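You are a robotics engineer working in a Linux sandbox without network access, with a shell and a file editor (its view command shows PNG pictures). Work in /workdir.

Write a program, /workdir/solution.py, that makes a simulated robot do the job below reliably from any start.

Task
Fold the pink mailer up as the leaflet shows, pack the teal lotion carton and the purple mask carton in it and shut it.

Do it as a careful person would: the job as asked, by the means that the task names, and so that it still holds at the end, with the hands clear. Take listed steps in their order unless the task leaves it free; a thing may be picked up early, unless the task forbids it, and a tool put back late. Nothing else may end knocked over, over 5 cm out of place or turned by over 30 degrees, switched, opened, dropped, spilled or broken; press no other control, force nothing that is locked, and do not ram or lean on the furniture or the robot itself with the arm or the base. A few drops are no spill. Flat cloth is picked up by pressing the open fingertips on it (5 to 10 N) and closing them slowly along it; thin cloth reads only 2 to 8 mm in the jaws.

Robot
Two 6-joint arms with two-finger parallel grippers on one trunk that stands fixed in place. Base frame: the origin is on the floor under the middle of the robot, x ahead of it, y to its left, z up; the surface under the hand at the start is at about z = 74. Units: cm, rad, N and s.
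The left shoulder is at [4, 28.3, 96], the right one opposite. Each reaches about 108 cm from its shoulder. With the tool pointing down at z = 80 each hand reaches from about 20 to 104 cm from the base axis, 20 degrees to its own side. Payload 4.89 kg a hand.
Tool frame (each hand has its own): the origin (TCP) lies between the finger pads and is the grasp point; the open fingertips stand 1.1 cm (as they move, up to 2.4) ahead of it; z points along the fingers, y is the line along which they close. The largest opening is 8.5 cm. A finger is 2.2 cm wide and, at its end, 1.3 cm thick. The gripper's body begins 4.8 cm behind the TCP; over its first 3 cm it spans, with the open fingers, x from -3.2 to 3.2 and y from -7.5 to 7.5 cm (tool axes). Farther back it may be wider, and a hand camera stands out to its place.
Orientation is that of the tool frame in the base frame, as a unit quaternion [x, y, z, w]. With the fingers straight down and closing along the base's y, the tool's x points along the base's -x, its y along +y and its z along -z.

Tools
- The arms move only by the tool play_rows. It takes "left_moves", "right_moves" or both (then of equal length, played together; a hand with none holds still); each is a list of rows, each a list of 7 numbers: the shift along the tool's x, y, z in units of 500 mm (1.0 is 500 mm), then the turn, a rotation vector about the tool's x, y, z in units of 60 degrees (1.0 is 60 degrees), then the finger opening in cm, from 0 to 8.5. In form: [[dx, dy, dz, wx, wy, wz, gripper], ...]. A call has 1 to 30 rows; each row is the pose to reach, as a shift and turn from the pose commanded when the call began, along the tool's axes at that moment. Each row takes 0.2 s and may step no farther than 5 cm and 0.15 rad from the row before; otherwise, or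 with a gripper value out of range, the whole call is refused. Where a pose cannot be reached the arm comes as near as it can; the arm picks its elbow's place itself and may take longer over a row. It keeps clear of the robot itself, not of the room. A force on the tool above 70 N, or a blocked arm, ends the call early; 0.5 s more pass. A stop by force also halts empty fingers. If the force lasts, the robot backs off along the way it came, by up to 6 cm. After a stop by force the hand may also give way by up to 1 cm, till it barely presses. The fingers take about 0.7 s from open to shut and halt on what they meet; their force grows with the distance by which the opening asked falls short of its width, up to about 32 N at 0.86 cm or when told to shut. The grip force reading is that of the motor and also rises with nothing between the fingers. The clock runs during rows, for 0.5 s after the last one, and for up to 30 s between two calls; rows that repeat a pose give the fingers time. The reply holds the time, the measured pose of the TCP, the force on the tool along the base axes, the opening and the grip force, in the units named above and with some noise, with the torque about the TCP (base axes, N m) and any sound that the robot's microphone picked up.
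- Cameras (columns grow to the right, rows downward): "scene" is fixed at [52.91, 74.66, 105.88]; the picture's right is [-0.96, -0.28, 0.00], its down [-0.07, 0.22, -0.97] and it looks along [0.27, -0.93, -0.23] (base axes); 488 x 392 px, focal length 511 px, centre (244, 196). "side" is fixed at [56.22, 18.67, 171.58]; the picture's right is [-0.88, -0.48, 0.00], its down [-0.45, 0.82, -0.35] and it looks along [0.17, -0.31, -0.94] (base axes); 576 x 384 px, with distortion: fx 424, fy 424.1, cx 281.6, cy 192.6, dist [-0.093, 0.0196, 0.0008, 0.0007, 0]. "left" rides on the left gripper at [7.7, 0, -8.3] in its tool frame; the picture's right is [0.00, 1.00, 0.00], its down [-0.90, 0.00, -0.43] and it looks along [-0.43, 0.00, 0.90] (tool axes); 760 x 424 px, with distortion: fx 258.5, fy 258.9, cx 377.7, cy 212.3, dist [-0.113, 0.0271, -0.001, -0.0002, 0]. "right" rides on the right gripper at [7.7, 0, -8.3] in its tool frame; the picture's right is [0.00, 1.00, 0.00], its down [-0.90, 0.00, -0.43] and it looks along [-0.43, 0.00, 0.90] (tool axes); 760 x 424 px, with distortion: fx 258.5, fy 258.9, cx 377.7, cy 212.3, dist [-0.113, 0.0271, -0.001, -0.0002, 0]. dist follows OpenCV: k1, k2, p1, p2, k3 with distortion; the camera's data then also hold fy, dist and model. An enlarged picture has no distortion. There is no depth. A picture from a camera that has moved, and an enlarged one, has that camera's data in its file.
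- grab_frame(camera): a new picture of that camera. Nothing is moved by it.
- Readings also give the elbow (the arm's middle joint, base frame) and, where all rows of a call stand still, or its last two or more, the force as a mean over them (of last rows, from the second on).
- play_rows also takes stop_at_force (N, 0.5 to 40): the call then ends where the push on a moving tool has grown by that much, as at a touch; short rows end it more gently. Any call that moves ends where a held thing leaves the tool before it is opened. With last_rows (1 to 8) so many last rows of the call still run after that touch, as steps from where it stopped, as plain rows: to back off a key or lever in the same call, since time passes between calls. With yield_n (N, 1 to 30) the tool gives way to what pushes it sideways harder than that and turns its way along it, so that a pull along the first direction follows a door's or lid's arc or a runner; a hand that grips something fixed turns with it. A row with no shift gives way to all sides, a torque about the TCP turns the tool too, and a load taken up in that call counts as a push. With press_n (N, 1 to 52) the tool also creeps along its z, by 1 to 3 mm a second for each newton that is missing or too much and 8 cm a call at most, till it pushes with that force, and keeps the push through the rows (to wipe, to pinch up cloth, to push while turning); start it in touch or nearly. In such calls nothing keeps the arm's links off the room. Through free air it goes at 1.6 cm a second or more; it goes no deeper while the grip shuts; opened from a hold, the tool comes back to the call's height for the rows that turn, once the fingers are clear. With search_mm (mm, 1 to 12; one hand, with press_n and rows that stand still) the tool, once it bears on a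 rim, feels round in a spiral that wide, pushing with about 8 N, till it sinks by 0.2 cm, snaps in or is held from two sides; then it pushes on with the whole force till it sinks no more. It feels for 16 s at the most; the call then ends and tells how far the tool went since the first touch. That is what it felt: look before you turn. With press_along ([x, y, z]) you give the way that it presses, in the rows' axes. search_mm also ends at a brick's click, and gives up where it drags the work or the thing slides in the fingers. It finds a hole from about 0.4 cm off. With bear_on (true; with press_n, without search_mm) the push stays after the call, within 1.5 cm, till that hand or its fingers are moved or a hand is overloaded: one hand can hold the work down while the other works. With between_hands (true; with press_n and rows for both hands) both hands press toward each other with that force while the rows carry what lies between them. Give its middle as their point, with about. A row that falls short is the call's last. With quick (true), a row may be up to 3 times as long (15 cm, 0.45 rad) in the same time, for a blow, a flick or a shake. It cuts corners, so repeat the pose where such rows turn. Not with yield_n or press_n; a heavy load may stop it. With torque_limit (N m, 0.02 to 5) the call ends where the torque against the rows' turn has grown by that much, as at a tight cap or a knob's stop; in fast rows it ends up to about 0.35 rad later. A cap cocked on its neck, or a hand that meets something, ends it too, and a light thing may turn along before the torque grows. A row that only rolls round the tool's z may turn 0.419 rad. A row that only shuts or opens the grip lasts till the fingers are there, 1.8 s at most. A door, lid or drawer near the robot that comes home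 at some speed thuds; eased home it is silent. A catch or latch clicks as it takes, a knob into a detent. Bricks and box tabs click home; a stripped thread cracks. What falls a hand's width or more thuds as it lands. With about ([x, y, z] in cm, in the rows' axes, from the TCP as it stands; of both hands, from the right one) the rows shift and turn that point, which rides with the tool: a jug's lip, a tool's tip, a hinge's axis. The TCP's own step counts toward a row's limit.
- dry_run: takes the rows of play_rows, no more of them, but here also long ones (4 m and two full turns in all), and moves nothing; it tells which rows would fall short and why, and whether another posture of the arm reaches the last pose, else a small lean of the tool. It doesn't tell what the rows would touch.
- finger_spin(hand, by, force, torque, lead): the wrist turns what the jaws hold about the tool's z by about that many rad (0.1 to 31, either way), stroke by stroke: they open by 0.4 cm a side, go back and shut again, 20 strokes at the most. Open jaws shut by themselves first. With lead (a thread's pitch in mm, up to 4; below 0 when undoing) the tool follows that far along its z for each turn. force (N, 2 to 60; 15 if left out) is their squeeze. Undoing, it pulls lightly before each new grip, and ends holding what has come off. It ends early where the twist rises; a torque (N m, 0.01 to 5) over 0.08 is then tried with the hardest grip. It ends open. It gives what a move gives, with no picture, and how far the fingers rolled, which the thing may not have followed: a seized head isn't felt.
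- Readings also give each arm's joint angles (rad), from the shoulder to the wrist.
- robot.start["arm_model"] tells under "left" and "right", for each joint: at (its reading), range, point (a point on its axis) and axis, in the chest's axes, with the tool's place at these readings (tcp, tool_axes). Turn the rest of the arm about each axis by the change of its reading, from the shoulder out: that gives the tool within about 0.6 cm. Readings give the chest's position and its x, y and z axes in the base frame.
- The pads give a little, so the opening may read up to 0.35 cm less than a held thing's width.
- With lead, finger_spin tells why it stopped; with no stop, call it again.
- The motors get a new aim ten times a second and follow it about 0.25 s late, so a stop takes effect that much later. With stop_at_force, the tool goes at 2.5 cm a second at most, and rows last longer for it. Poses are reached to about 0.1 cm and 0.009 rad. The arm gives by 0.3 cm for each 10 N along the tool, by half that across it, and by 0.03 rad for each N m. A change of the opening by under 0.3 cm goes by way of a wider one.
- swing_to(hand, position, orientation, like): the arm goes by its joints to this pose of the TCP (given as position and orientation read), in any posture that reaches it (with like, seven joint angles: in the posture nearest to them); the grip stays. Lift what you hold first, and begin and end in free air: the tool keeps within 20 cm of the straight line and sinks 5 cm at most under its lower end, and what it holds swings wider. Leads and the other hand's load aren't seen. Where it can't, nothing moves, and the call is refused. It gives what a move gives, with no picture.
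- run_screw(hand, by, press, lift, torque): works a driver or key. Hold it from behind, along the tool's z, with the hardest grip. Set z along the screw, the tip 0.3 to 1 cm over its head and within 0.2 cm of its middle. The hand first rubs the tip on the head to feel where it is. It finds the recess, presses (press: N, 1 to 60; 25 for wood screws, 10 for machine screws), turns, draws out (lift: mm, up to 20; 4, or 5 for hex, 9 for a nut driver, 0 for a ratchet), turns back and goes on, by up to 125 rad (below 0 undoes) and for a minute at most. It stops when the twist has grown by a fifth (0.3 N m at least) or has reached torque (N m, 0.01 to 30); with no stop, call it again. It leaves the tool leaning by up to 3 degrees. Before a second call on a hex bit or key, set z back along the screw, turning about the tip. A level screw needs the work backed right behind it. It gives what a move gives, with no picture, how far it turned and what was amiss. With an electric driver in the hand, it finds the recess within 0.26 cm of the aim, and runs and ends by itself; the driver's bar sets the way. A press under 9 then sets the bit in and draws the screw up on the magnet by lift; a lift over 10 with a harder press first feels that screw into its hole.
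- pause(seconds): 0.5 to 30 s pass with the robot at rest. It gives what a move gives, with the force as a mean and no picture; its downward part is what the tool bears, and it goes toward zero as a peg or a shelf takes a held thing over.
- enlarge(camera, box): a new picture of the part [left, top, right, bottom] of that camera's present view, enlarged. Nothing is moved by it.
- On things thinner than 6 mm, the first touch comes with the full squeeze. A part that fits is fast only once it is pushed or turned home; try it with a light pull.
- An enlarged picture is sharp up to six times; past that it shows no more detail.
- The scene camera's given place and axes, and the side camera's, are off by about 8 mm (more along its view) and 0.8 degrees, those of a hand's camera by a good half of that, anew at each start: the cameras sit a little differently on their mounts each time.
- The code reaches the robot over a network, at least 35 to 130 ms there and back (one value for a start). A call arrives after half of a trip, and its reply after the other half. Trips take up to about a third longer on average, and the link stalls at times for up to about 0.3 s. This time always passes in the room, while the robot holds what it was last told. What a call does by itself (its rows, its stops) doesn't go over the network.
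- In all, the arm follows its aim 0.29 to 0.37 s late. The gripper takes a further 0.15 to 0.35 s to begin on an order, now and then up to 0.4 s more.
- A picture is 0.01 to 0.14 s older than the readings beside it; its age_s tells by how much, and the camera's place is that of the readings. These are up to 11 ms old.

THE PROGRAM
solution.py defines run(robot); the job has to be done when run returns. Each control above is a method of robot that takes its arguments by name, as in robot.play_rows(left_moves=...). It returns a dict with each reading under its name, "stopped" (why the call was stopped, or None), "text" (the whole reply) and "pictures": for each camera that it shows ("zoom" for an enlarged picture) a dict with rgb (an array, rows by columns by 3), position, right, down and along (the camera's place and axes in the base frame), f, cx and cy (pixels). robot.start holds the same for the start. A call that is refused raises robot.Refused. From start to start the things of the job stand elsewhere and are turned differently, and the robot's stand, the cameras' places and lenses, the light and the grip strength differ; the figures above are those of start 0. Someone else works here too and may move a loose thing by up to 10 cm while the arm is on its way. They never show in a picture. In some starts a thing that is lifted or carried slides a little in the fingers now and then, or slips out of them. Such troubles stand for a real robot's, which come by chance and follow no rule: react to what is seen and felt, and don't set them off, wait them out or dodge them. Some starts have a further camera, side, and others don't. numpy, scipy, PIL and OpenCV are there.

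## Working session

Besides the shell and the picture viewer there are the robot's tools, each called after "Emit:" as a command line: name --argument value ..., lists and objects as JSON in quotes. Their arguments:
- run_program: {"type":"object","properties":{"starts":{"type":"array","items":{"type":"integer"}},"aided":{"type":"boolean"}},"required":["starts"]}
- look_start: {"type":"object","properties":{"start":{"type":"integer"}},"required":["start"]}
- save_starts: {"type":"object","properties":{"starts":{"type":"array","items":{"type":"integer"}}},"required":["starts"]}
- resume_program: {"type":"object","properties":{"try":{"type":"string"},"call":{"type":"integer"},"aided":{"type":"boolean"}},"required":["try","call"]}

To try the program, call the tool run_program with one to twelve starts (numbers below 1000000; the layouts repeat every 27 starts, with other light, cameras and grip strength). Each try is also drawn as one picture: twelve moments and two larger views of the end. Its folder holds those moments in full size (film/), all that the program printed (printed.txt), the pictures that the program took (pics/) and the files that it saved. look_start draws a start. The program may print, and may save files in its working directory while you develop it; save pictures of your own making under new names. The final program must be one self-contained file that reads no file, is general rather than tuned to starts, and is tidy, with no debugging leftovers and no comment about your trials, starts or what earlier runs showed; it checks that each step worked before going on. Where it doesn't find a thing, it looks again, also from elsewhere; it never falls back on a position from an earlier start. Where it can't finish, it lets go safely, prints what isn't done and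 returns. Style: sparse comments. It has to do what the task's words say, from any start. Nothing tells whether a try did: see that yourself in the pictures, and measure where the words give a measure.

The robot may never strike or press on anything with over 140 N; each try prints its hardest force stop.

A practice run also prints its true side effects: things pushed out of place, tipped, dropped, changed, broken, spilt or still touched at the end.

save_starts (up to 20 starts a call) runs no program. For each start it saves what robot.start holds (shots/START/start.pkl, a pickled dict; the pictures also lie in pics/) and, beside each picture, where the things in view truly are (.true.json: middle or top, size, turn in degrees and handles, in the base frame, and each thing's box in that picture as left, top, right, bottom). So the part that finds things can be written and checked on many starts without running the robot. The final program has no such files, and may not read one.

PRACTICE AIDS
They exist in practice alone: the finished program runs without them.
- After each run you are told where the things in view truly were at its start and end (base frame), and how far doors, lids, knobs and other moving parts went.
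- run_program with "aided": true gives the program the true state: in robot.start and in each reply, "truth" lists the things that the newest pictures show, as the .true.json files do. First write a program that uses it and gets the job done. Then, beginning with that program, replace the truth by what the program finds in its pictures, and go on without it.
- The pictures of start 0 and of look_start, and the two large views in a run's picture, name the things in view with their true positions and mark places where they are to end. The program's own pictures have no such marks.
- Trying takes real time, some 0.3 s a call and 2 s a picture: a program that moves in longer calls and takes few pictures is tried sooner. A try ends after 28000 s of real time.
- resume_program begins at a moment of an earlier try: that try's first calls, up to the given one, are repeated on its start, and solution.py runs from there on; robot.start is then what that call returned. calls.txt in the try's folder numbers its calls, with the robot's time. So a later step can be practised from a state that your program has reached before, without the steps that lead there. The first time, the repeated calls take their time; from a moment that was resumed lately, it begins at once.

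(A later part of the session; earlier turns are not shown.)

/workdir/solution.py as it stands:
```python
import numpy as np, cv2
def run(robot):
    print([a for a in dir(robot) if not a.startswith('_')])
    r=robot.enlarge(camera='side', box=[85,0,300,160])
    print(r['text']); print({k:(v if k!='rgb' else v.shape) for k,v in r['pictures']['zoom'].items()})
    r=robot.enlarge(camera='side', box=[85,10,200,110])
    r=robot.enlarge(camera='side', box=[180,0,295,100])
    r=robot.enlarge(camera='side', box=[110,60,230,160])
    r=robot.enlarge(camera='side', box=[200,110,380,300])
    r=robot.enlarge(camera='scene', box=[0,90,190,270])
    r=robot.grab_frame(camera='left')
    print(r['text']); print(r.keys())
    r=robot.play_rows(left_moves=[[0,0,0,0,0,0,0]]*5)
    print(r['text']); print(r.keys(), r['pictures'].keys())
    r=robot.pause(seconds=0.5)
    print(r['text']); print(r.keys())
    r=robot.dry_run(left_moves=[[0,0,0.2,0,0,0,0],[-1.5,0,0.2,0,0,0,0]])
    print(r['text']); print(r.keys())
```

Emit:
run_program --starts '[1]' --aided true

```text
start 1: the program ran to its end; ended at 5 s after 10 calls; force stops 0; side effects: none; picture: runs/003_start1/film.png
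truly, at the start (base frame, cm): pink mailer middle [78.8, 0.6, 74.1], turned 119.0 degrees; teal lotion carton middle [71.6, 27.0, 74.9], turned 145.0 degrees; pink mailer inside top [78.4, 0.4, 74.3], turned 119.0 degrees; purple mask carton middle [78.7, -25.8, 74.9], turned 180.0 degrees; pink mailer left lid wing middle [69.4, -15.9, 74.1], turned to 0.0 degrees (shut 90.0, open 0.0); teal colour bowl middle [70.3, -53.0, 76.6], turned 20.0 degrees; pink mailer left back ear middle [76.9, -12.7, 74.1], turned to 0.0 degrees (shut 90.0, open 0.0); pink mailer left inner wall middle [87.8, -15.6, 74.1], turned to -0.0 degrees (shut 90.0, open 0.0); pink mailer right inner wall middle [69.8, 16.9, 74.1], turned to -0.0 degrees (shut 90.0, open 0.0); pink mailer left wall top middle [86.2, -12.8, 74.1], turned to -0.0 degrees (shut 90.0, open 0.0); pink mailer tuck flap middle [57.8, -10.9, 74.1], turned to -0.0 degrees (shut 90.0, open 0.0); pink colour bowl middle [87.3, -54.0, 76.6], turned -20.0 degrees; pink mailer lid middle [64.6, -7.2, 74.1], turned to -0.0 degrees (shut 90.0, open 0.0); pink mailer left outer wall middle [84.5, -9.8, 74.1], turned to -0.0 degrees (shut 90.0, open 0.0); pink mailer right wall top middle [71.4, 14.0, 74.1], turned to -0.0 degrees (shut 90.0, open 0.0); pink mailer back wall middle [71.6, -3.3, 74.1], turned to -0.0 degrees (shut 90.0, open 0.0)
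truly, at the end (base frame, cm): pink mailer middle [78.8, 0.6, 74.1], turned 119.0 degrees; teal lotion carton middle [71.6, 27.0, 74.9], turned 145.0 degrees; pink mailer inside top [78.4, 0.4, 74.3], turned 119.0 degrees; purple mask carton middle [78.7, -25.8, 74.9], turned 180.0 degrees; pink mailer left lid wing middle [69.4, -15.9, 74.1], turned to 0.0 degrees (shut 90.0, open 0.0); teal colour bowl middle [70.3, -53.0, 76.6], turned 20.0 degrees; pink mailer left back ear middle [76.9, -12.7, 74.1], turned to 0.0 degrees (shut 90.0, open 0.0); pink mailer left inner wall middle [87.8, -15.6, 74.1], turned to -0.0 degrees (shut 90.0, open 0.0); pink mailer right inner wall middle [69.8, 16.9, 74.1], turned to -0.0 degrees (shut 90.0, open 0.0); pink mailer left wall top middle [86.2, -12.8, 74.1], turned to -0.0 degrees (shut 90.0, open 0.0); pink mailer tuck flap middle [57.8, -10.9, 74.1], turned to -0.0 degrees (shut 90.0, open 0.0); pink colour bowl middle [87.3, -54.0, 76.6], turned -20.0 degrees; pink mailer lid middle [64.6, -7.2, 74.1], turned to -0.0 degrees (shut 90.0, open 0.0); pink mailer left outer wall middle [84.5, -9.8, 74.1], turned to -0.0 degrees (shut 90.0, open 0.0); pink mailer right wall top middle [71.4, 14.0, 74.1], turned to -0.0 degrees (shut 90.0, open 0.0); pink mailer back wall middle [71.6, -3.3, 74.1], turned to -0.0 degrees (shut 90.0, open 0.0)
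truly, parts that move: pink mailer left lid wing turns from 90 (shut) to 0 (open) degrees: 0 at the start, 0 to 0 on the way, 0 at the end; pink mailer left back ear turns from 90 (shut) to 0 (open) degrees: 0 at the start, 0 to 0 on the way, 0 at the end; pink mailer left inner wall turns from 90 (shut) to 0 (open) degrees: -0 at the start, -0 to -0 on the way, -0 at the end; pink mailer right inner wall turns from 90 (shut) to 0 (open) degrees: -0 at the start, -0 to -0 on the way, -0 at the end; pink mailer left wall top turns from 90 (shut) to 0 (open) degrees: -0 at the start, -0 to -0 on the way, -0 at the end; pink mailer tuck flap turns from 90 (shut) to 0 (open) degrees: -0 at the start, -0 to -0 on the way, -0 at the end; pink mailer lid turns from 90 (shut) to 0 (open) degrees: -0 at the start, -0 to -0 on the way, -0 at the end; pink mailer left outer wall turns from 90 (shut) to 0 (open) degrees: -0 at the start, -0 to -0 on the way, -0 at the end
joint angles: [0.003, 0.127, 0.0, 1.667, 1.794, 1.571, 0.003]
left_elbow: [11.4, 41.2, 138.13]
right_position: [70.82, -31.83, 99.35]
right_orientation: [0.0, 1.0, 0.0, 0.0]
right_ft_force: [-0.4, 0.6, -0.5]
right_mean force: [0.02, 0.01, 0.11]
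right_moment: [-0.03, 0.01, 0.01]
right_opening: 8.5
right_grasp_force: 0.1
right_joint angles: [-0.051, 0.405, 0.0, 1.463, 1.868, 1.571, -0.049]
right_elbow: [22.6, -41.9, 134.92]
left joints allow a turn about the tool's z of: [2.967, -2.967]
chest position: [-0.0, -0.01, 96.0]
chest axes: [[1.0, 0.0, 0.0], [0.0, 1.0, 0.0], [0.0, 0.0, 1.0]]
dict_keys(['stopped', 'text', 'time', 'left_position', 'left_orientation', 'left_ft_force', 'left_mean force', 'left_moment', 'left_opening', 'left_grasp_force', 'left_joint angles', 'left_elbow', 'right_position', 'right_orientation', 'right_ft_force', 'right_mean force', 'right_moment', 'right_opening', 'right_grasp_force', 'right_joint angles', 'right_elbow', "left joints allow a turn about the tool's z of", 'chest position', 'chest axes', 'truth', 'pictures']) dict_keys([])
time: 4.8
left_position: [59.58, 28.39, 105.27]
left_orientation: [0.0, 1.0, 0.0, 0.0]
left_ft_force: [0.0, 0.0, 0.2]
left_mean force: [-0.09, 0.03, -0.07]
left_moment: [-0.03, 0.03, 0.03]
left_opening: 0.0
left_grasp_force: 34.3
left_joint angles: [0.003, 0.127, 0.0, 1.667, 1.794, 1.571, 0.003]
left_elbow: [11.4, 41.2, 138.13]
right_position: [70.82, -31.83, 99.35]
right_orientation: [0.0, 1.0, 0.0, 0.0]
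right_ft_force: [0.7, -0.1, -0.6]
right_mean force: [-0.03, 0.16, 0.24]
right_moment: [0.0, 0.01, -0.01]
right_opening: 8.5
right_grasp_force: 0.1
right_joint angles: [-0.051, 0.405, 0.0, 1.463, 1.868, 1.571, -0.049]
right_elbow: [22.6, -41.9, 134.92]
chest position: [-0.0, -0.01, 96.0]
chest axes: [[1.0, 0.0, 0.0], [0.0, 1.0, 0.0], [0.0, 0.0, 1.0]]
dict_keys(['stopped', 'text', 'time', 'left_position', 'left_orientation', 'left_ft_force', 'left_mean force', 'left_moment', 'left_opening', 'left_grasp_force', 'left_joint angles', 'left_elbow', 'right_position', 'right_orientation', 'right_ft_force', 'right_mean force', 'right_moment', 'right_opening', 'right_grasp_force', 'right_joint angles', 'right_elbow', 'chest position', 'chest axes', 'truth', 'pictures'])
left hand would fall short: row 2 (row 2: joint 3 at its end (1 is at the shoulder); short by 40.1 cm and 0.0 rad; no clear posture reaches the last pose from here)
dict_keys(['stopped', 'text', 'left hand would fall short', 'truth', 'pictures'])
```

View /workdir/m1_1.png

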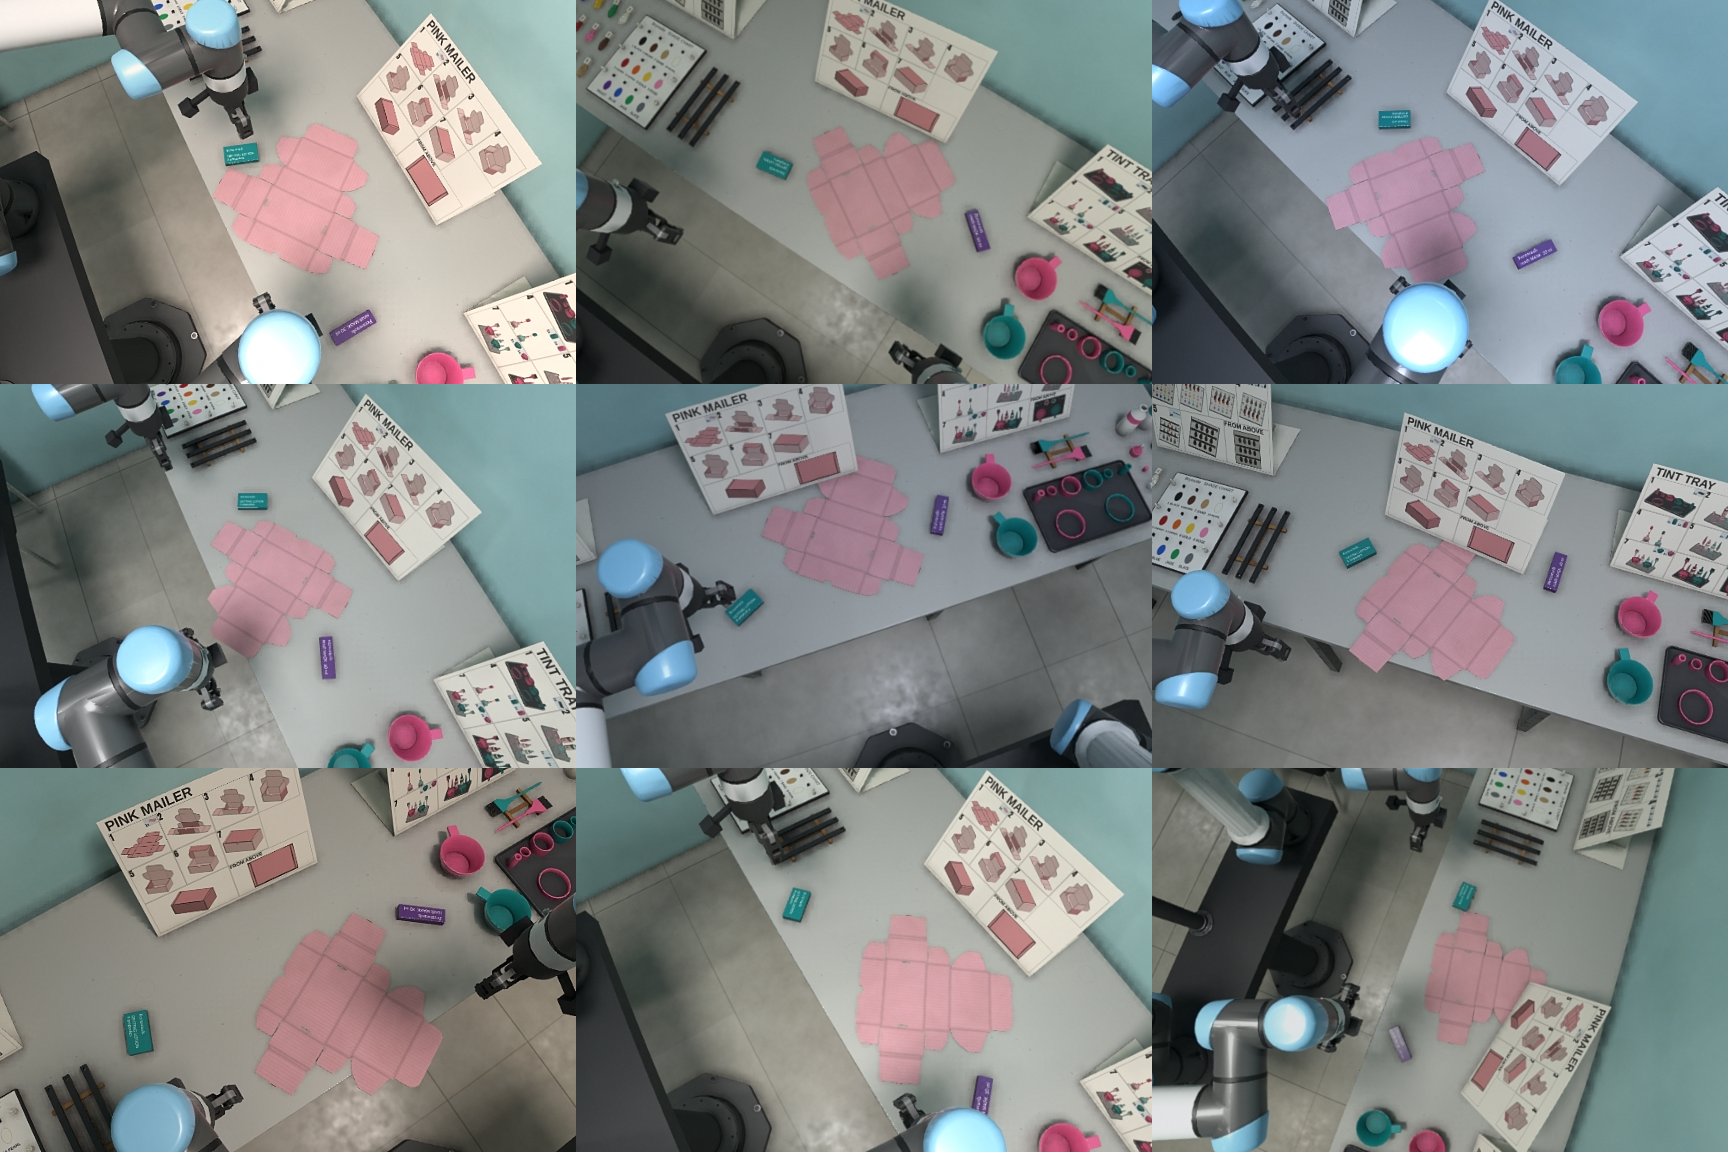

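View /workdir/m1_2.png

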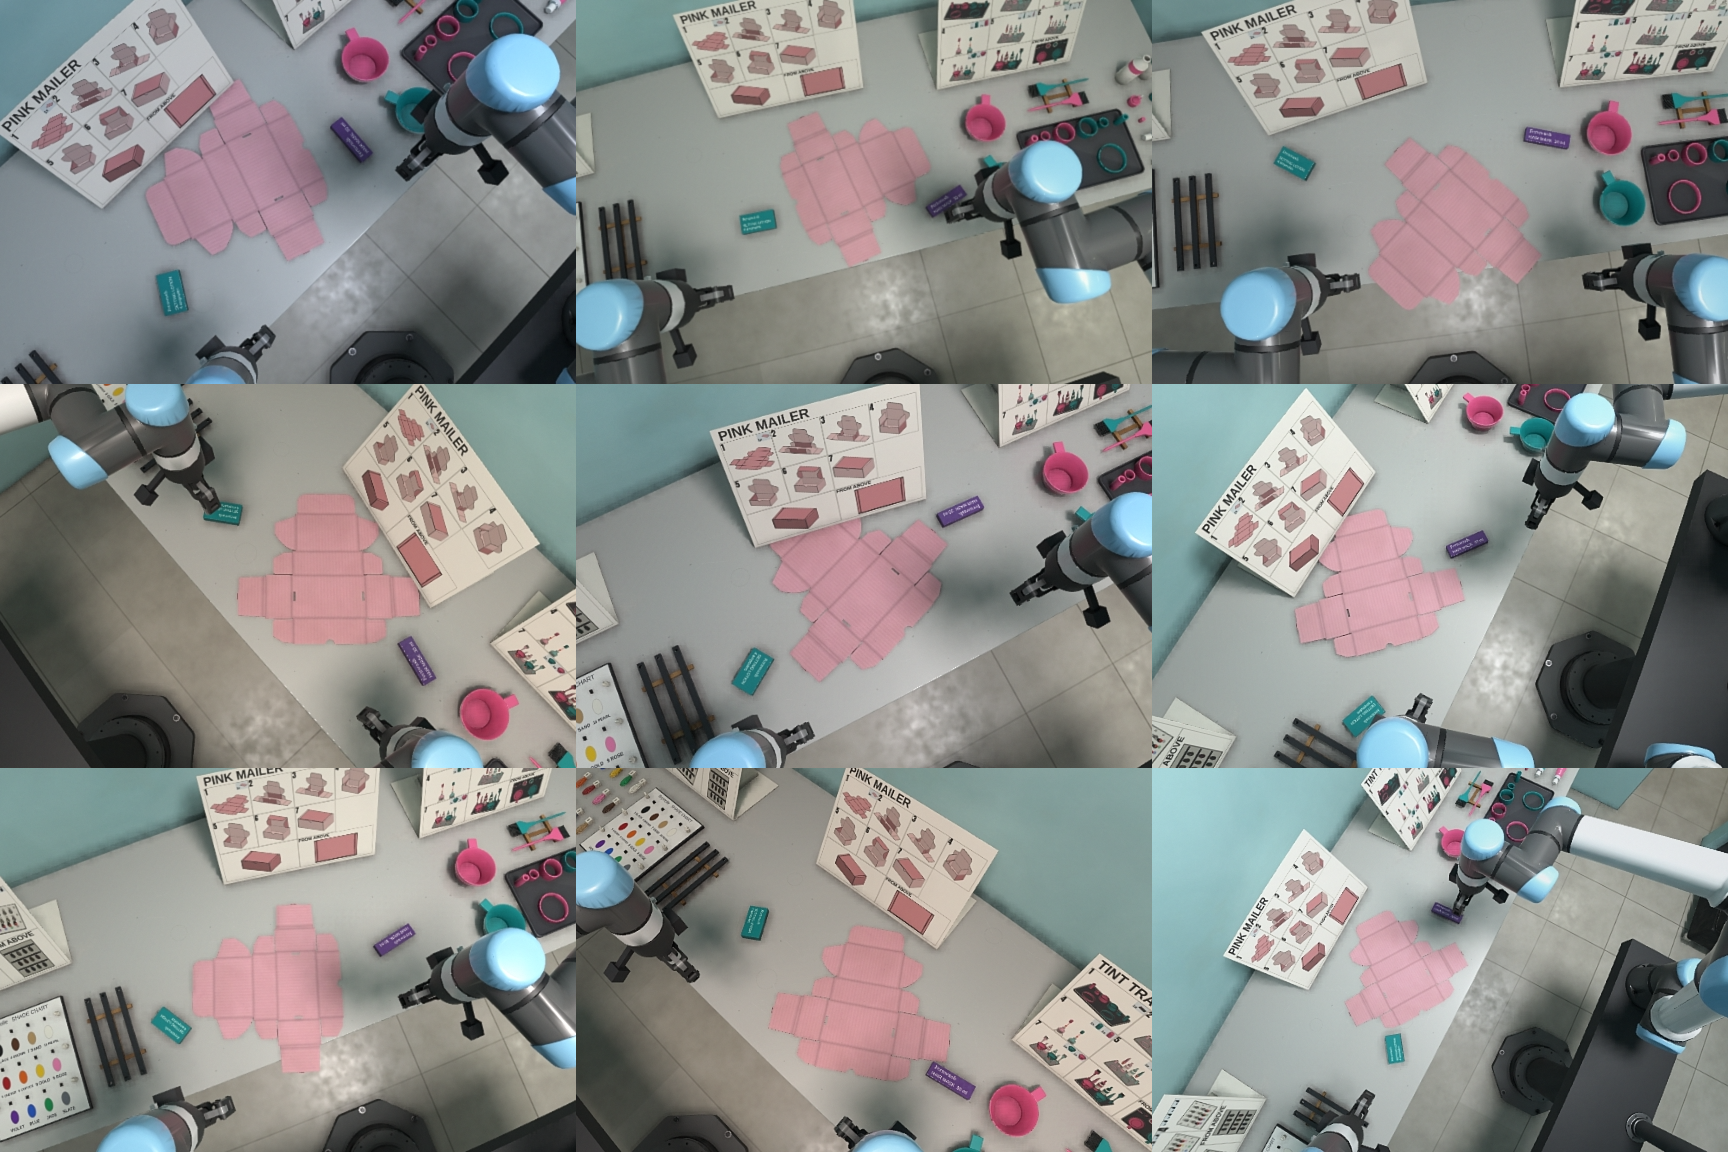

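```bash
cd /workdir; ls -R runs/003_start1 | head -60; head -c 1500 runs/003_start1/printed.txt; cat runs/003_start1/calls.txt
```

```text
runs/003_start1:
calls.txt
film
film.png
pics
printed.txt
solution.py

runs/003_start1/film:
00_0s.png
01_0s.png
02_0s.png
03_0s.png
04_0s.png
05_0s.png
06_5s.png
07_5s.png
08_5s.png
09_5s.png
10_5s.png
11_5s.png

runs/003_start1/pics:
000_left.json
000_left.png
000_right.json
000_right.png
000_scene.json
000_scene.png
000_side.json
000_side.png
001_zoom.json
001_zoom.png
002_zoom.json
002_zoom.png
003_zoom.json
003_zoom.png
004_zoom.json
004_zoom.png
005_zoom.json
005_zoom.png
006_zoom.json
006_zoom.png
007_left.json
007_left.png
['Refused', 'start']
2.28 times; it has an f, cx and cy of its own
{'position': array([ 63.14,   8.08, 178.67]), 'right': array([-0.6833, -0.7301,  0.    ]), 'down': array([-0.7179,  0.6718, -0.1826]), 'along': array([ 0.1333, -0.1248, -0.9832]), 'f': 955.9, 'cx': 500.5, 'cy': 458.3, 'age_s': 0.04, 'rgb': (384, 576, 3)}
taken
dict_keys(['stopped', 'text', 'taken', 'truth', 'pictures'])
time: 3.7
left_position: [59.58, 28.39, 105.27]
left_orientation: [0.0, 1.0, 0.0, 0.0]
left_ft_force: [-0.4, 0.7, -0.1]
left_mean force: [0.08, -0.05, 0.07]
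left_moment: [-0.01, 0.02, -0.02]
left_opening: 0.0
left_grasp_force: 34.2
left_joint angles: [0.003, 0.127, 0.0, 1.667, 1.794, 1.571, 0.003]
left_elbow: [11.4, 41.2, 138.13]
right_position: [70.82, -31.83, 99.35]
right_orientation: [0.0, 1.0, 0.0, 0.0]
right_ft_force: [-0.4, 0.6, -0.5]
right_mean force: [0.02, 0.01, 0.11]
right_moment: [-0.03, 0.01, 0.01]
right_opening: 8.5
right_grasp_force: 0.1
right_joint angles: [-0.051, 0.405, 0.0, 1.463, 1.868, 1.571, -0.049]
right_elbow: [22.6, -41.9, 134.92]
left joints allow a turn about the tool's z of: [2.967, -2.967]
chest position: [-0.0, -0.01, 96.0]
chest axes: [[1.0, 0.0, 0.0], [0.0, 1.0, 0.0], [0.0, 0.0, 1.0]]
dict_keys(['stopped', 'text', 'time', 'left_position', 'left_orientation', 'left_ft_force', 'left_mean force', 'left_moment', 'left_opening', 'left_grasp_force', 'left_joint angles', 'left_elbow', 'right_position', 'right_orientation', 'right_ft_force', 'right_mean force', 'right_mom1 0.2 s enlarge
2 0.3 s enlarge
3 0.4 s enlarge
4 0.5 s enlarge
5 0.6 s enlarge
6 0.7 s enlarge
7 0.8 s grab_frame
8 3.7 s play_rows
9 4.8 s pause
10 4.9 s dry_run
```

```bash
cd /workdir; python3 -c "
from PIL import Image
W=Image.new('RGB',(576*3,392*2))
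for i in range(6):
    W.paste(Image.open(f'runs/003_start1/pics/00{i+1}_zoom.png'),(576*(i%3),392*(i//3)))
W.save('m1.png')
"
```

```text
(no output)
```

View /workdir/m1.png

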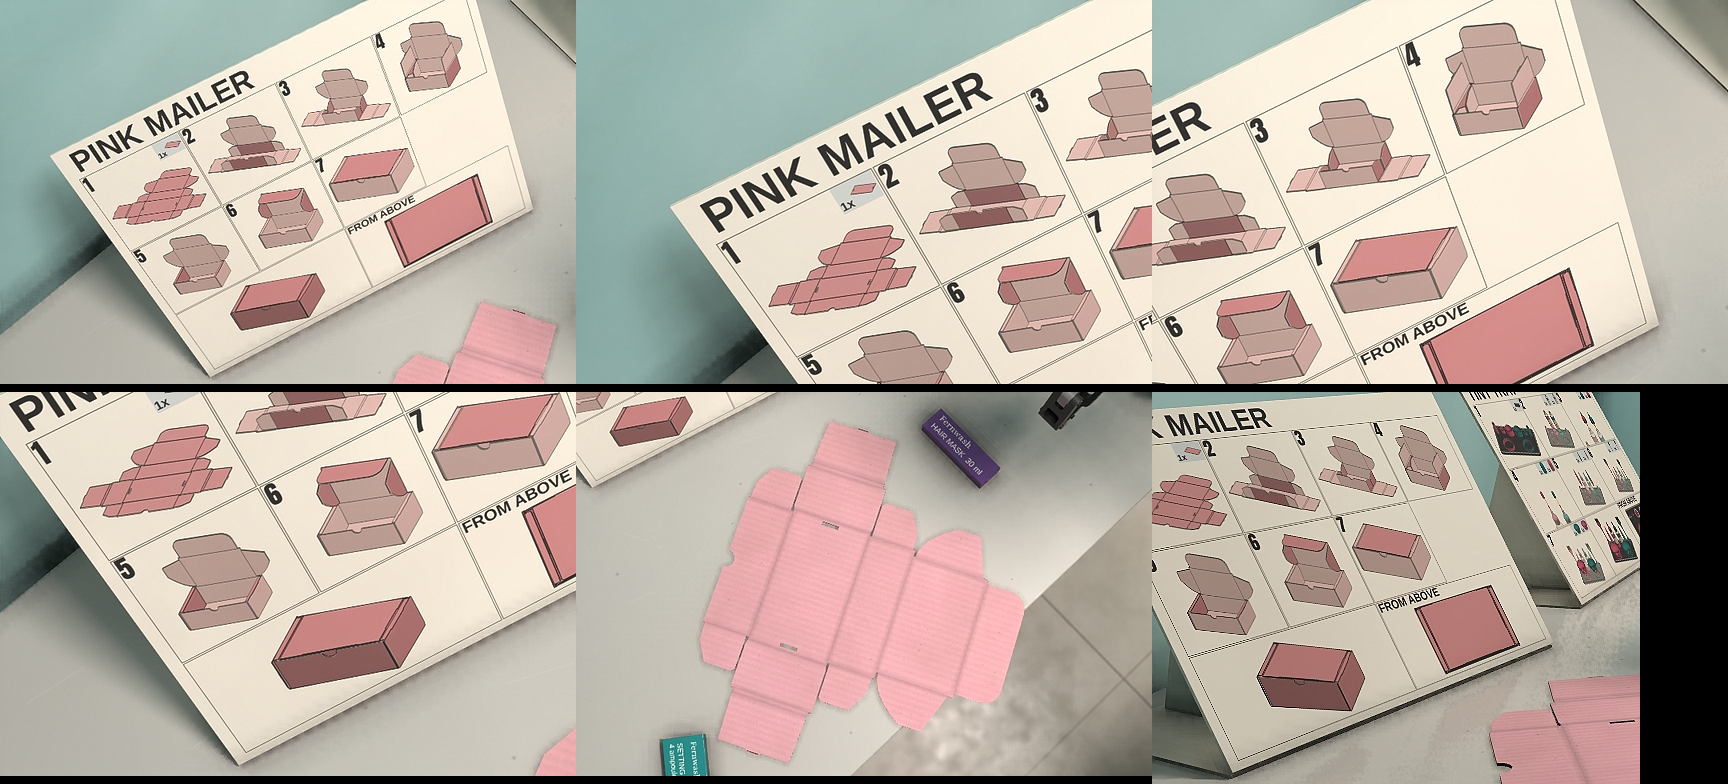

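```bash
cd /workdir; cat > geo.py <<'E'
import json,glob,pickle,os,collections
import numpy as np
D=collections.defaultdict(lambda:collections.defaultdict(list))
for s in range(27):
    T={}
    for f in glob.glob(f'shots/{s}/pics/*.true.json'):
        for t in json.load(open(f))['things']: T[t['name']]=t
    m=T['pink mailer']; c=np.array(m['centre']); a=np.radians(m['yaw'])
    R=np.array([[np.cos(a),-np.sin(a),0],[np.sin(a),np.cos(a),0],[0,0,1]])
    if s in (0,13,22,23,17,18): print(s,m,{k[12:]:t.get('now') for k,t in T.items() if 'mailer ' in k})
    for k,t in T.items():
        if 'mailer ' in k:
            for key in('centre','pivot','top'):
                if key in t: D[k][key].append(R.T@(np.array(t[key])-c))
            if 'handles' in t: D[k]['h'].append(R.T@(np.array(t['handles'][0])-c))
            if 'axis' in t: D[k]['axis'].append(R.T@np.array(t['axis']))
            if 'shut_open' in t: D[k]['so'].append(t['shut_open'])
for k in sorted(D):
    print(k, {a:np.round(np.mean(b,0),2).tolist() for a,b in D[k].items()}, len(list(D[k].values())[0]))
E
python3 geo.py
```

```text
0 {'name': 'pink mailer', 'centre': [77.7, -6.1, 74.3], 'size': [17.6, 10.3, 0.3], 'yaw': -59.0, 'tilt': 1, 'foot_top_z': [74.0, 74.5], 'box': [167, 233, 266, 317]} {'inside': None, 'left inner wall': 0.0, 'left wall top': 0.1, 'right front ear': -0.0, 'left outer wall': 0.7, 'front wall': 0.0, 'left front ear': 0.9, 'left back ear': 0.9, 'right outer wall': -0.6, 'right wall top': -0.2, 'right inner wall': -0.1}
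13 {'name': 'pink mailer', 'centre': [77.7, 0.1, 74.2], 'size': [17.6, 10.3, 0.3], 'yaw': -127.0, 'tilt': 0, 'foot_top_z': [74.0, 74.4], 'box': [157, 178, 263, 272]} {'inside': None, 'left front ear': -0.0, 'front wall': 0.1, 'left wall top': 0.2, 'left inner wall': 0.4, 'left outer wall': -0.7}
17 {'name': 'pink mailer', 'centre': [79.0, 14.4, 74.3], 'size': [17.6, 10.3, 0.3], 'yaw': -81.0, 'tilt': 1, 'foot_top_z': [74.1, 74.5], 'box': [154, 266, 253, 326]} {'inside': None, 'left inner wall': -0.0, 'left front ear': -0.0, 'left wall top': -0.1, 'right front ear': 0.1, 'left outer wall': -0.4, 'front wall': 0.0, 'right inner wall': -0.0, 'right wall top': -0.0}
18 {'name': 'pink mailer', 'centre': [79.7, -14.8, 74.3], 'size': [17.6, 10.3, 0.3], 'yaw': -17.0, 'tilt': 1, 'foot_top_z': [74.0, 74.5], 'box': [195, 251, 258, 331]} {'inside': None, 'left lid wing': -0.0, 'left inner wall': -0.0, 'left back ear': -0.0, 'left wall top': -0.0, 'left front ear': 0.0, 'left outer wall': -0.0, 'front wall': 0.6, 'lid': -0.0, 'tuck flap': -0.0, 'back wall': -0.4}
22 {'name': 'pink mailer', 'centre': [75.5, 1.2, 74.2], 'size': [17.6, 10.3, 0.3], 'yaw': -69.0, 'tilt': 1, 'foot_top_z': [74.0, 74.5], 'box': [159, 228, 263, 304]} {'inside': None, 'left inner wall': -0.0, 'right front ear': -0.0, 'left wall top': 0.0, 'left front ear': 0.7, 'left outer wall': 0.7, 'front wall': -0.0, 'right wall top': -0.0, 'right inner wall': -0.0, 'right outer wall': -1.3}
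23 {'name': 'pink mailer', 'centre': [80.5, 20.6, 74.3], 'size': [17.6, 10.3, 0.3], 'yaw': -137.0, 'tilt': 1, 'foot_top_z': [74.0, 74.6], 'box': [202, 227, 311, 312]} {'inside': None, 'right inner wall': 0.1, 'right wall top': 0.1, 'front wall': 0.0, 'right front ear': 1.1, 'right outer wall': 1.0, 'left front ear': -0.0, 'right back ear': 1.2, 'right lid wing': 0.7}
pink mailer back wall {'centre': [-0.01, 8.22, 0.02], 'pivot': [-0.01, 5.15, 0.01], 'axis': [1.0, 0.0, 0.0], 'so': [90.0, 0.0]} 11
pink mailer front wall {'centre': [-0.0, -8.18, -0.01], 'pivot': [-0.01, -5.15, -0.01], 'axis': [-1.0, 0.0, 0.0], 'so': [90.0, 0.0]} 17
pink mailer inside {'top': [-0.0, 0.4, 0.19]} 27
pink mailer left back ear {'centre': [-10.76, 8.04, 0.02], 'pivot': [-8.49, 8.27, 0.02], 'h': [-12.45, 7.65, 0.02], 'axis': [-0.0, 1.0, 0.0], 'so': [90.0, 0.0]} 15
pink mailer left front ear {'centre': [-10.75, -8.07, 0.0], 'pivot': [-8.48, -8.3, -0.01], 'h': [-12.43, -7.68, 0.01], 'axis': [0.0, 1.0, 0.0], 'so': [90.0, 0.0]} 16
pink mailer left inner wall {'centre': [-18.57, -0.01, -0.0], 'pivot': [-15.6, -0.01, -0.01], 'h': [-20.83, -0.02, 0.01], 'axis': [0.0, 1.0, 0.0], 'so': [90.0, 0.0]} 18
pink mailer left lid wing {'centre': [-9.94, 16.22, 0.02], 'pivot': [-7.71, 16.06, 0.02], 'h': [-12.11, 17.21, 0.02], 'axis': [-0.0, 1.0, -0.0], 'so': [90.0, 0.0]} 14
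pink mailer left outer wall {'centre': [-11.9, -0.0, -0.01], 'pivot': [-8.82, 0.0, -0.01], 'axis': [0.0, 1.0, 0.0], 'so': [90.0, 0.0]} 16
pink mailer left wall top {'centre': [-15.28, -0.02, -0.01], 'pivot': [-14.92, -0.01, -0.01], 'axis': [0.0, 1.0, 0.0], 'so': [90.0, 0.0]} 17
pink mailer lid {'centre': [-0.02, 16.26, 0.02], 'pivot': [-0.02, 11.24, 0.02], 'axis': [1.0, 0.0, 0.0], 'so': [90.0, 0.0]} 16
pink mailer right back ear {'centre': [10.74, 8.08, -0.01], 'pivot': [8.49, 8.28, -0.01], 'h': [12.45, 7.68, -0.01], 'axis': [-0.0, -1.0, 0.0], 'so': [90.0, 0.0]} 12
pink mailer right front ear {'centre': [10.73, -8.07, 0.01], 'pivot': [8.49, -8.28, -0.0], 'h': [12.43, -7.68, 0.01], 'axis': [-0.0, -1.0, -0.0], 'so': [90.0, 0.0]} 20
pink mailer right inner wall {'centre': [18.58, -0.02, -0.01], 'pivot': [15.61, -0.01, -0.01], 'h': [20.82, -0.02, -0.01], 'axis': [-0.0, -1.0, 0.0], 'so': [90.0, 0.0]} 18
pink mailer right lid wing {'centre': [9.93, 16.25, -0.01], 'pivot': [7.69, 16.08, -0.02], 'h': [12.11, 17.24, -0.01], 'axis': [-0.0, -1.0, -0.0], 'so': [90.0, 0.0]} 13
pink mailer right outer wall {'centre': [11.9, -0.02, 0.01], 'pivot': [8.84, 0.0, 0.01], 'axis': [-0.0, -1.0, 0.0], 'so': [90.0, 0.0]} 15
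pink mailer right wall top {'centre': [15.3, -0.02, -0.01], 'pivot': [14.93, -0.02, -0.01], 'axis': [-0.0, -1.0, 0.0], 'so': [90.0, 0.0]} 19
pink mailer tuck flap {'centre': [-0.03, 23.91, 0.02], 'pivot': [-0.05, 21.2, 0.02], 'h': [-0.06, 25.82, 0.02], 'axis': [1.0, 0.0, 0.0], 'so': [90.0, 0.0]} 13
```

```bash
cd /workdir; pip list 2>/dev/null | head -40; mkdir -p dev; cat > dev/lib0.py <<'E'
import numpy as np, cv2, pickle
from scipy.spatial.transform import Rotation as Rot
np.set_printoptions(precision=2, suppress=True, linewidth=160)
HANDS=('left','right')
def unit(v):
    v=np.asarray(v,float); return v/np.linalg.norm(v)
def rotv(v): return Rot.from_rotvec(v).as_matrix()
def rz(deg): return rotv([0,0,np.radians(deg)])
def frame(z,y):
    z=unit(z); y=np.asarray(y,float); y=unit(y-z*(y@z)); return np.column_stack([np.cross(y,z),y,z])
DOWN=frame([0,0,-1],[0,1,0])
class Bot:
    def __init__(s,robot):
        s.r=robot; s.last=robot.start; s.cmd={}; s.grip={}
        for h in HANDS:
            s.cmd[h]=s.pose(h); s.grip[h]=float(np.clip(s.last[h+'_opening'],0,8.5))
            if s.grip[h]<0.3: s.grip[h]=0.
    def pose(s,h):
        return np.array(s.last[h+'_position'],float),Rot.from_quat(s.last[h+'_orientation']).as_matrix()
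    def force(s,h):
        return np.array(s.last.get(h+'_mean force',s.last[h+'_ft_force']),float)
    def expand(s,h,way,step,turn):
        p,R=s.cmd[h]; g=s.grip[h]; out=[]
        for w in way:
            p1=p if w[0] is None else np.asarray(w[0],float); R1=R if w[1] is None else w[1]
            g1=w[2] if len(w)>2 and w[2] is not None else g
            rv=Rot.from_matrix(R.T@R1).as_rotvec()
            n=max(1,int(np.ceil(max(np.linalg.norm(p1-p)/step,np.linalg.norm(rv)/turn)-1e-6)))
            for i in range(1,n+1): out.append((p+(p1-p)*i/n,R@rotv(rv*i/n),g+(g1-g)*i/n))
            p,R,g=p1,R1,g1
        return out
    def move(s,left=None,right=None,step=4.,turn=.14,say=None,**kw):
        ways={h:s.expand(h,w,step,turn) for h,w in (('left',left),('right',right)) if w}
        n=max(len(w) for w in ways.values())
        for w in ways.values(): w+=[w[-1]]*(n-len(w))
        for i in range(0,n,30):
            a={}
            for h,w in ways.items():
                p0,R0=s.cmd[h]
                a[h+'_moves']=[[*map(float,R0.T@(p-p0)/50),*map(float,Rot.from_matrix(R0.T@R).as_rotvec()/np.radians(60)),float(np.clip(g,0,8.5))] for p,R,g in w[i:i+30]]
            s.last=r=s.r.play_rows(**a,**kw)
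            for h,w in ways.items():
                p,R,g=w[i:i+30][-1]; s.grip[h]=g
                s.cmd[h]=s.pose(h) if r['stopped'] or 'press_n' in kw else (p,R)
            if r['stopped']: break
        extra={k:v for k,v in r.items() if k not in('text','truth','pictures','time') and v is not None and not any(k.endswith(e) for e in('position','orientation','force','moment','opening','angles','elbow','axes','z of'))}
        print('t%.1f'%r['time'],say or '',*[f"| {h[0]} p{s.pose(h)[0]} e{s.pose(h)[0]-ways[h][-1][0]} a{np.degrees(Rot.from_matrix(s.pose(h)[1].T@ways[h][-1][1]).magnitude()):.1f} F{s.force(h)} g{r[h+'_opening']}" for h in ways],extra or '')
        return r
    def truth(s,grab=None):
        r=s.r.grab_frame(camera=grab) if grab else s.last
        t=r['truth']
        if isinstance(t,dict): t=t.get('things',t)
        return {x['name'].replace('pink mailer ',''):x for x in t}
def project(c,P):
    d=np.asarray(P,float)-np.asarray(c['position']); z=d@c['along']
    x=d@c['right']/z; y=d@c['down']/z
    if 'dist' in c:
        k1,k2,p1,p2,k3=c['dist']; r2=x*x+y*y; k=1+r2*(k1+r2*(k2+r2*k3))
        x,y=x*k+2*p1*x*y+p2*(r2+2*x*x),y*k+p1*(r2+2*y*y)+2*p2*x*y
    return np.stack([c['f']*x+c['cx'],c.get('fy',c['f'])*y+c['cy']],-1)
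def zoom_at(robot,cam,c,P,half):
    u=project(c,P); H,W=c['rgb'].shape[:2]
    b=[max(0,u[0]-half*W/H),max(0,u[1]-half),min(W,u[0]+half*W/H),min(H,u[1]+half)]
    return robot.enlarge(camera=cam,box=[int(x) for x in b])
E
cat > mk.sh <<'E'
#!/bin/bash
cat "$@" > /workdir/solution.py; python3 -m py_compile /workdir/solution.py
E
chmod +x mk.sh
cat > dev/e1.py <<'E'
def run(robot):
    b=Bot(robot); T=b.truth(); m=T['pink mailer']; print(m, len(T), list(T))
    c=np.array(m['centre']); M=rz(m['yaw'])
    b.move(right=[([55,-40,105],DOWN,8.5)])
    R=rotv([0,np.radians(-25),0]).T@DOWN
    print(R)
    mid=c+M@[0,7.7,0]
    cam=mid+[-3,0,36]
    b.move(left=[(cam-R@[7.7,0,-8.3],R,8.5)])
    p=robot.grab_frame(camera='left')['pictures']['left']
    for d in ([0,7.7,0],[-12,0,0],[12,0,0],[0,19,0]):
        zoom_at(robot,'left',p,c+M@d,170 if d[1]==7.7 else 100)
    print(list(b.truth('left')))
    P=np.array([70,35,80.])
    b.move(left=[(P+[0,0,10],DOWN,8.5),(P,DOWN,8.5)])
    sc=robot.start['pictures']['scene']
    for g in (8.5,4,0):
        b.move(left=[(P,DOWN,g)]*3)
        r=b.move(left=[(P-[0,0,6],DOWN,g)],stop_at_force=3,step=.3,say='touch')
        print(r['text'][:300])
        b.last=robot.pause(seconds=.5); print(b.pose('left')[0],b.force('left'))
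        b.move(left=[(b.cmd['left'][0]+[0,0,1],DOWN,g)])
        zoom_at(robot,'scene',sc,P+[0,0,4],70)
    b.move(left=[(P,rz(-80)@DOWN,0)])
    for g in (0,4,8.5):
        b.move(left=[(P,None,g)]*3)
        zoom_at(robot,'scene',sc,P+[0,0,4],70)
E
./mk.sh dev/lib0.py dev/e1.py
```

```text
(no output)
```

Emit:
run_program --starts '[7]' --aided true

```text
start 7: the program ran to its end; ended at 41 s after 31 calls; force stops 0; side effects: none; picture: runs/004_start7/film.png
truly, at the start (base frame, cm): pink mailer middle [69.0, 5.4, 74.1], turned -92.0 degrees; teal lotion carton middle [85.5, 27.0, 74.9], turned -47.0 degrees; pink mailer inside top [69.4, 5.4, 74.3], turned -92.0 degrees; purple mask carton middle [81.1, -21.5, 74.9], turned -8.0 degrees; pink mailer right inner wall middle [68.3, -13.2, 74.1], turned to -0.0 degrees (shut 90.0, open 0.0); pink mailer right wall top middle [68.4, -9.9, 74.1], turned to -0.0 degrees (shut 90.0, open 0.0); pink mailer right outer wall middle [68.5, -6.5, 74.1], turned to -0.0 degrees (shut 90.0, open 0.0); pink mailer right front ear middle [60.5, -5.0, 74.1], turned to -0.0 degrees (shut 90.0, open 0.0); pink mailer right back ear middle [76.6, -5.7, 74.1], turned to 0.0 degrees (shut 90.0, open 0.0); pink mailer left inner wall middle [69.7, 23.9, 74.1], turned to -0.0 degrees (shut 90.0, open 0.0); teal colour bowl middle [70.3, -43.0, 76.6], turned 20.0 degrees; pink mailer left wall top middle [69.6, 20.6, 74.1], turned to -0.0 degrees (shut 90.0, open 0.0); pink mailer front wall middle [60.8, 5.7, 74.1], turned to 0.0 degrees (shut 90.0, open 0.0); pink mailer left outer wall middle [69.5, 17.3, 74.1], turned to -0.0 degrees (shut 90.0, open 0.0); pink mailer right lid wing middle [84.8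, -5.2, 74.1], turned to 0.0 degrees (shut 90.0, open 0.0); pink mailer left front ear middle [61.4, 16.4, 74.1], turned to -0.0 degrees (shut 90.0, open 0.0)
truly, at the end (base frame, cm): pink mailer middle [69.0, 5.4, 74.1], turned -92.0 degrees; teal lotion carton middle [85.5, 27.0, 74.9], turned -47.0 degrees; pink mailer inside top [69.4, 5.4, 74.3], turned -92.0 degrees; purple mask carton middle [81.1, -21.5, 74.9], turned -8.0 degrees; pink mailer left inner wall middle [69.7, 23.9, 74.1], turned to -0.0 degrees (shut 90.0, open 0.0); pink mailer left wall top middle [69.6, 20.6, 74.1], turned to -0.0 degrees (shut 90.0, open 0.0); pink mailer left outer wall middle [69.5, 17.3, 74.1], turned to -0.0 degrees (shut 90.0, open 0.0); pink mailer left front ear middle [61.4, 16.4, 74.1], turned to -0.0 degrees (shut 90.0, open 0.0); pink mailer left back ear middle [77.5, 15.8, 74.1], turned to 0.0 degrees (shut 90.0, open 0.0); clamp bar middle [78.0, 54.8, 75.4], turned 0.0 degrees; clamp bar middle [78.0, 59.0, 75.4], turned 0.0 degrees; bar rest middle [78.0, 59.0, 74.5], turned 0.0 degrees; pink mailer left lid wing middle [85.6, 14.6, 74.1], turned to 0.0 degrees (shut 90.0, open 0.0); clamp bar middle [78.0, 63.2, 75.4], turned 0.0 degrees; pink mailer front wall middle [60.8, 5.7, 74.1], turned to 0.0 degrees (shut 90.0, open 0.0); pink mailer back wall middle [77.2, 5.0, 74.1], turned to -0.0 degrees (shut 90.0, open 0.0)
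truly, parts that move: pink mailer right inner wall turns from 90 (shut) to 0 (open) degrees: -0 at the start, -0 to -0 on the way, -0 at the end; pink mailer right wall top turns from 90 (shut) to 0 (open) degrees: -0 at the start, -0 to -0 on the way, -0 at the end; pink mailer right outer wall turns from 90 (shut) to 0 (open) degrees: -0 at the start, -0 to -0 on the way, -0 at the end; pink mailer right front ear turns from 90 (shut) to 0 (open) degrees: -0 at the start, -0 to -0 on the way, -0 at the end; pink mailer right back ear turns from 90 (shut) to 0 (open) degrees: 0 at the start, 0 to 0 on the way, 0 at the end; pink mailer left inner wall turns from 90 (shut) to 0 (open) degrees: -0 at the start, -0 to -0 on the way, -0 at the end; pink mailer left wall top turns from 90 (shut) to 0 (open) degrees: -0 at the start, -0 to -0 on the way, -0 at the end; pink mailer front wall turns from 90 (shut) to 0 (open) degrees: 0 at the start, 0 to 0 on the way, 0 at the end
1.2, -0.7]
left_moment: [-0.01, 0.01, 0.04]
left_opening: 8.51
left_grasp_force: 0.2
left_joint angles: [-0.152, 0.682, 0.0, 1.766, 2.496, 1.562, -0.154]
left_elbow: [32.56, 45.55, 12
[70.29 38.14 75.14] [ 0.05 -0.25 -0.06]
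t17.3  | l p[70.35 38.2  76.07] e[ 0.06  0.06 -0.06] a0.1 F[-0.1 -0.6 -0.3] g8.51 
t19.1  | l p[69.94 34.95 79.97] e[-0.06 -0.05 -0.03] a0.2 F[-0.2  -0.45  0.15] g4.02 
t22.7 touch | l p[70.05 34.92 76.25] e[ 0.05 -0.08  2.25] a0.2 F[0.  0.6 0.5] g4.02 {'stopped': "stopped in row 15 (left hand): the force on the tool changed by as much as was asked; the commanded pose now lies on the row's line, as far along as the tool got", 'stopped in row 15 (left hand)': "the force on the tool changed by as much as was asked; the commanded pose now lies on the row's line, as far along as the tool got"}
time: 22.7
left_position: [70.05, 34.92, 76.25]
left_orientation: [0.001, 1.0, 0.0, 0.001]
left_ft_force: [0.0, 0.6, 0.5]
left_moment: [0.02, 0.02, 0.02]
left_opening: 4.02
left_grasp_force: 0.0
left_joint angles: [-0.099, 0.672, 0.0, 1.726, 2.398, 1.571, -0.101]
left_elbow: [32.37, 44.11, 129.4]
ri
[70.11 35.   76.26] [0.21 0.24 0.12]
t24.9  | l p[70.03 34.9  77.18] e[-0.02 -0.02 -0.07] a0.2 F[ 0.   0.3 -0.1] g4.02 
t26.5  | l p[69.97 35.08 79.94] e[-0.03  0.08 -0.06] a0.5 F[-0.38 -0.09  0.2 ] g0.0 
t30.0 touch | l p[69.88 35.01 76.38] e[-0.12  0.01  2.38] a0.5 F[ 0.5 -1.2  0.8] g0.0 {'stopped': "stopped in row 14 (left hand): the force on the tool changed by as much as was asked; the commanded pose now lies on the row's line, as far along as the tool got", 'stopped in row 14 (left hand)': "the force on the tool changed by as much as was asked; the commanded pose now lies on the row's line, as far along as the tool got"}
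time: 30.0
left_position: [69.88, 35.01, 76.38]
left_orientation: [-0.003, 1.0, 0.0, -0.003]
left_ft_force: [0.5, -1.2, 0.8]
left_moment: [0.01, -0.01, 0.0]
left_opening: 0.0
left_grasp_force: 29.7
left_joint angles: [-0.101, 0.667, 0.0, 1.726, 2.389, 1.571, -0.094]
left_elbow: [32.07, 43.98, 129.53
[69.88 35.01 76.38] [0.2  0.05 0.55]
t32.2  | l p[69.8  34.96 77.43] e[-0.08 -0.05  0.05] a0.5 F[-0.1 -0.5 -0.2] g0.0 
t35.1  | l p[70.   35.08 80.05] e[0.   0.08 0.05] a0.2 F[-0.8 -0.7 -0.7] g0.0 
t36.5  | l p[70.   35.08 80.06] e[0.   0.08 0.06] a0.1 F[-0.11  0.1  -0.12] g0.0 
t38.7  | l p[70.   35.08 80.06] e[0.   0.08 0.06] a0.1 F[0.08 0.08 0.14] g3.99 
t41.0  | l p[70.   35.08 80.06] e[0.   0.08 0.06] a0.1 F[-0.02 -0.03  0.06] g8.5
```

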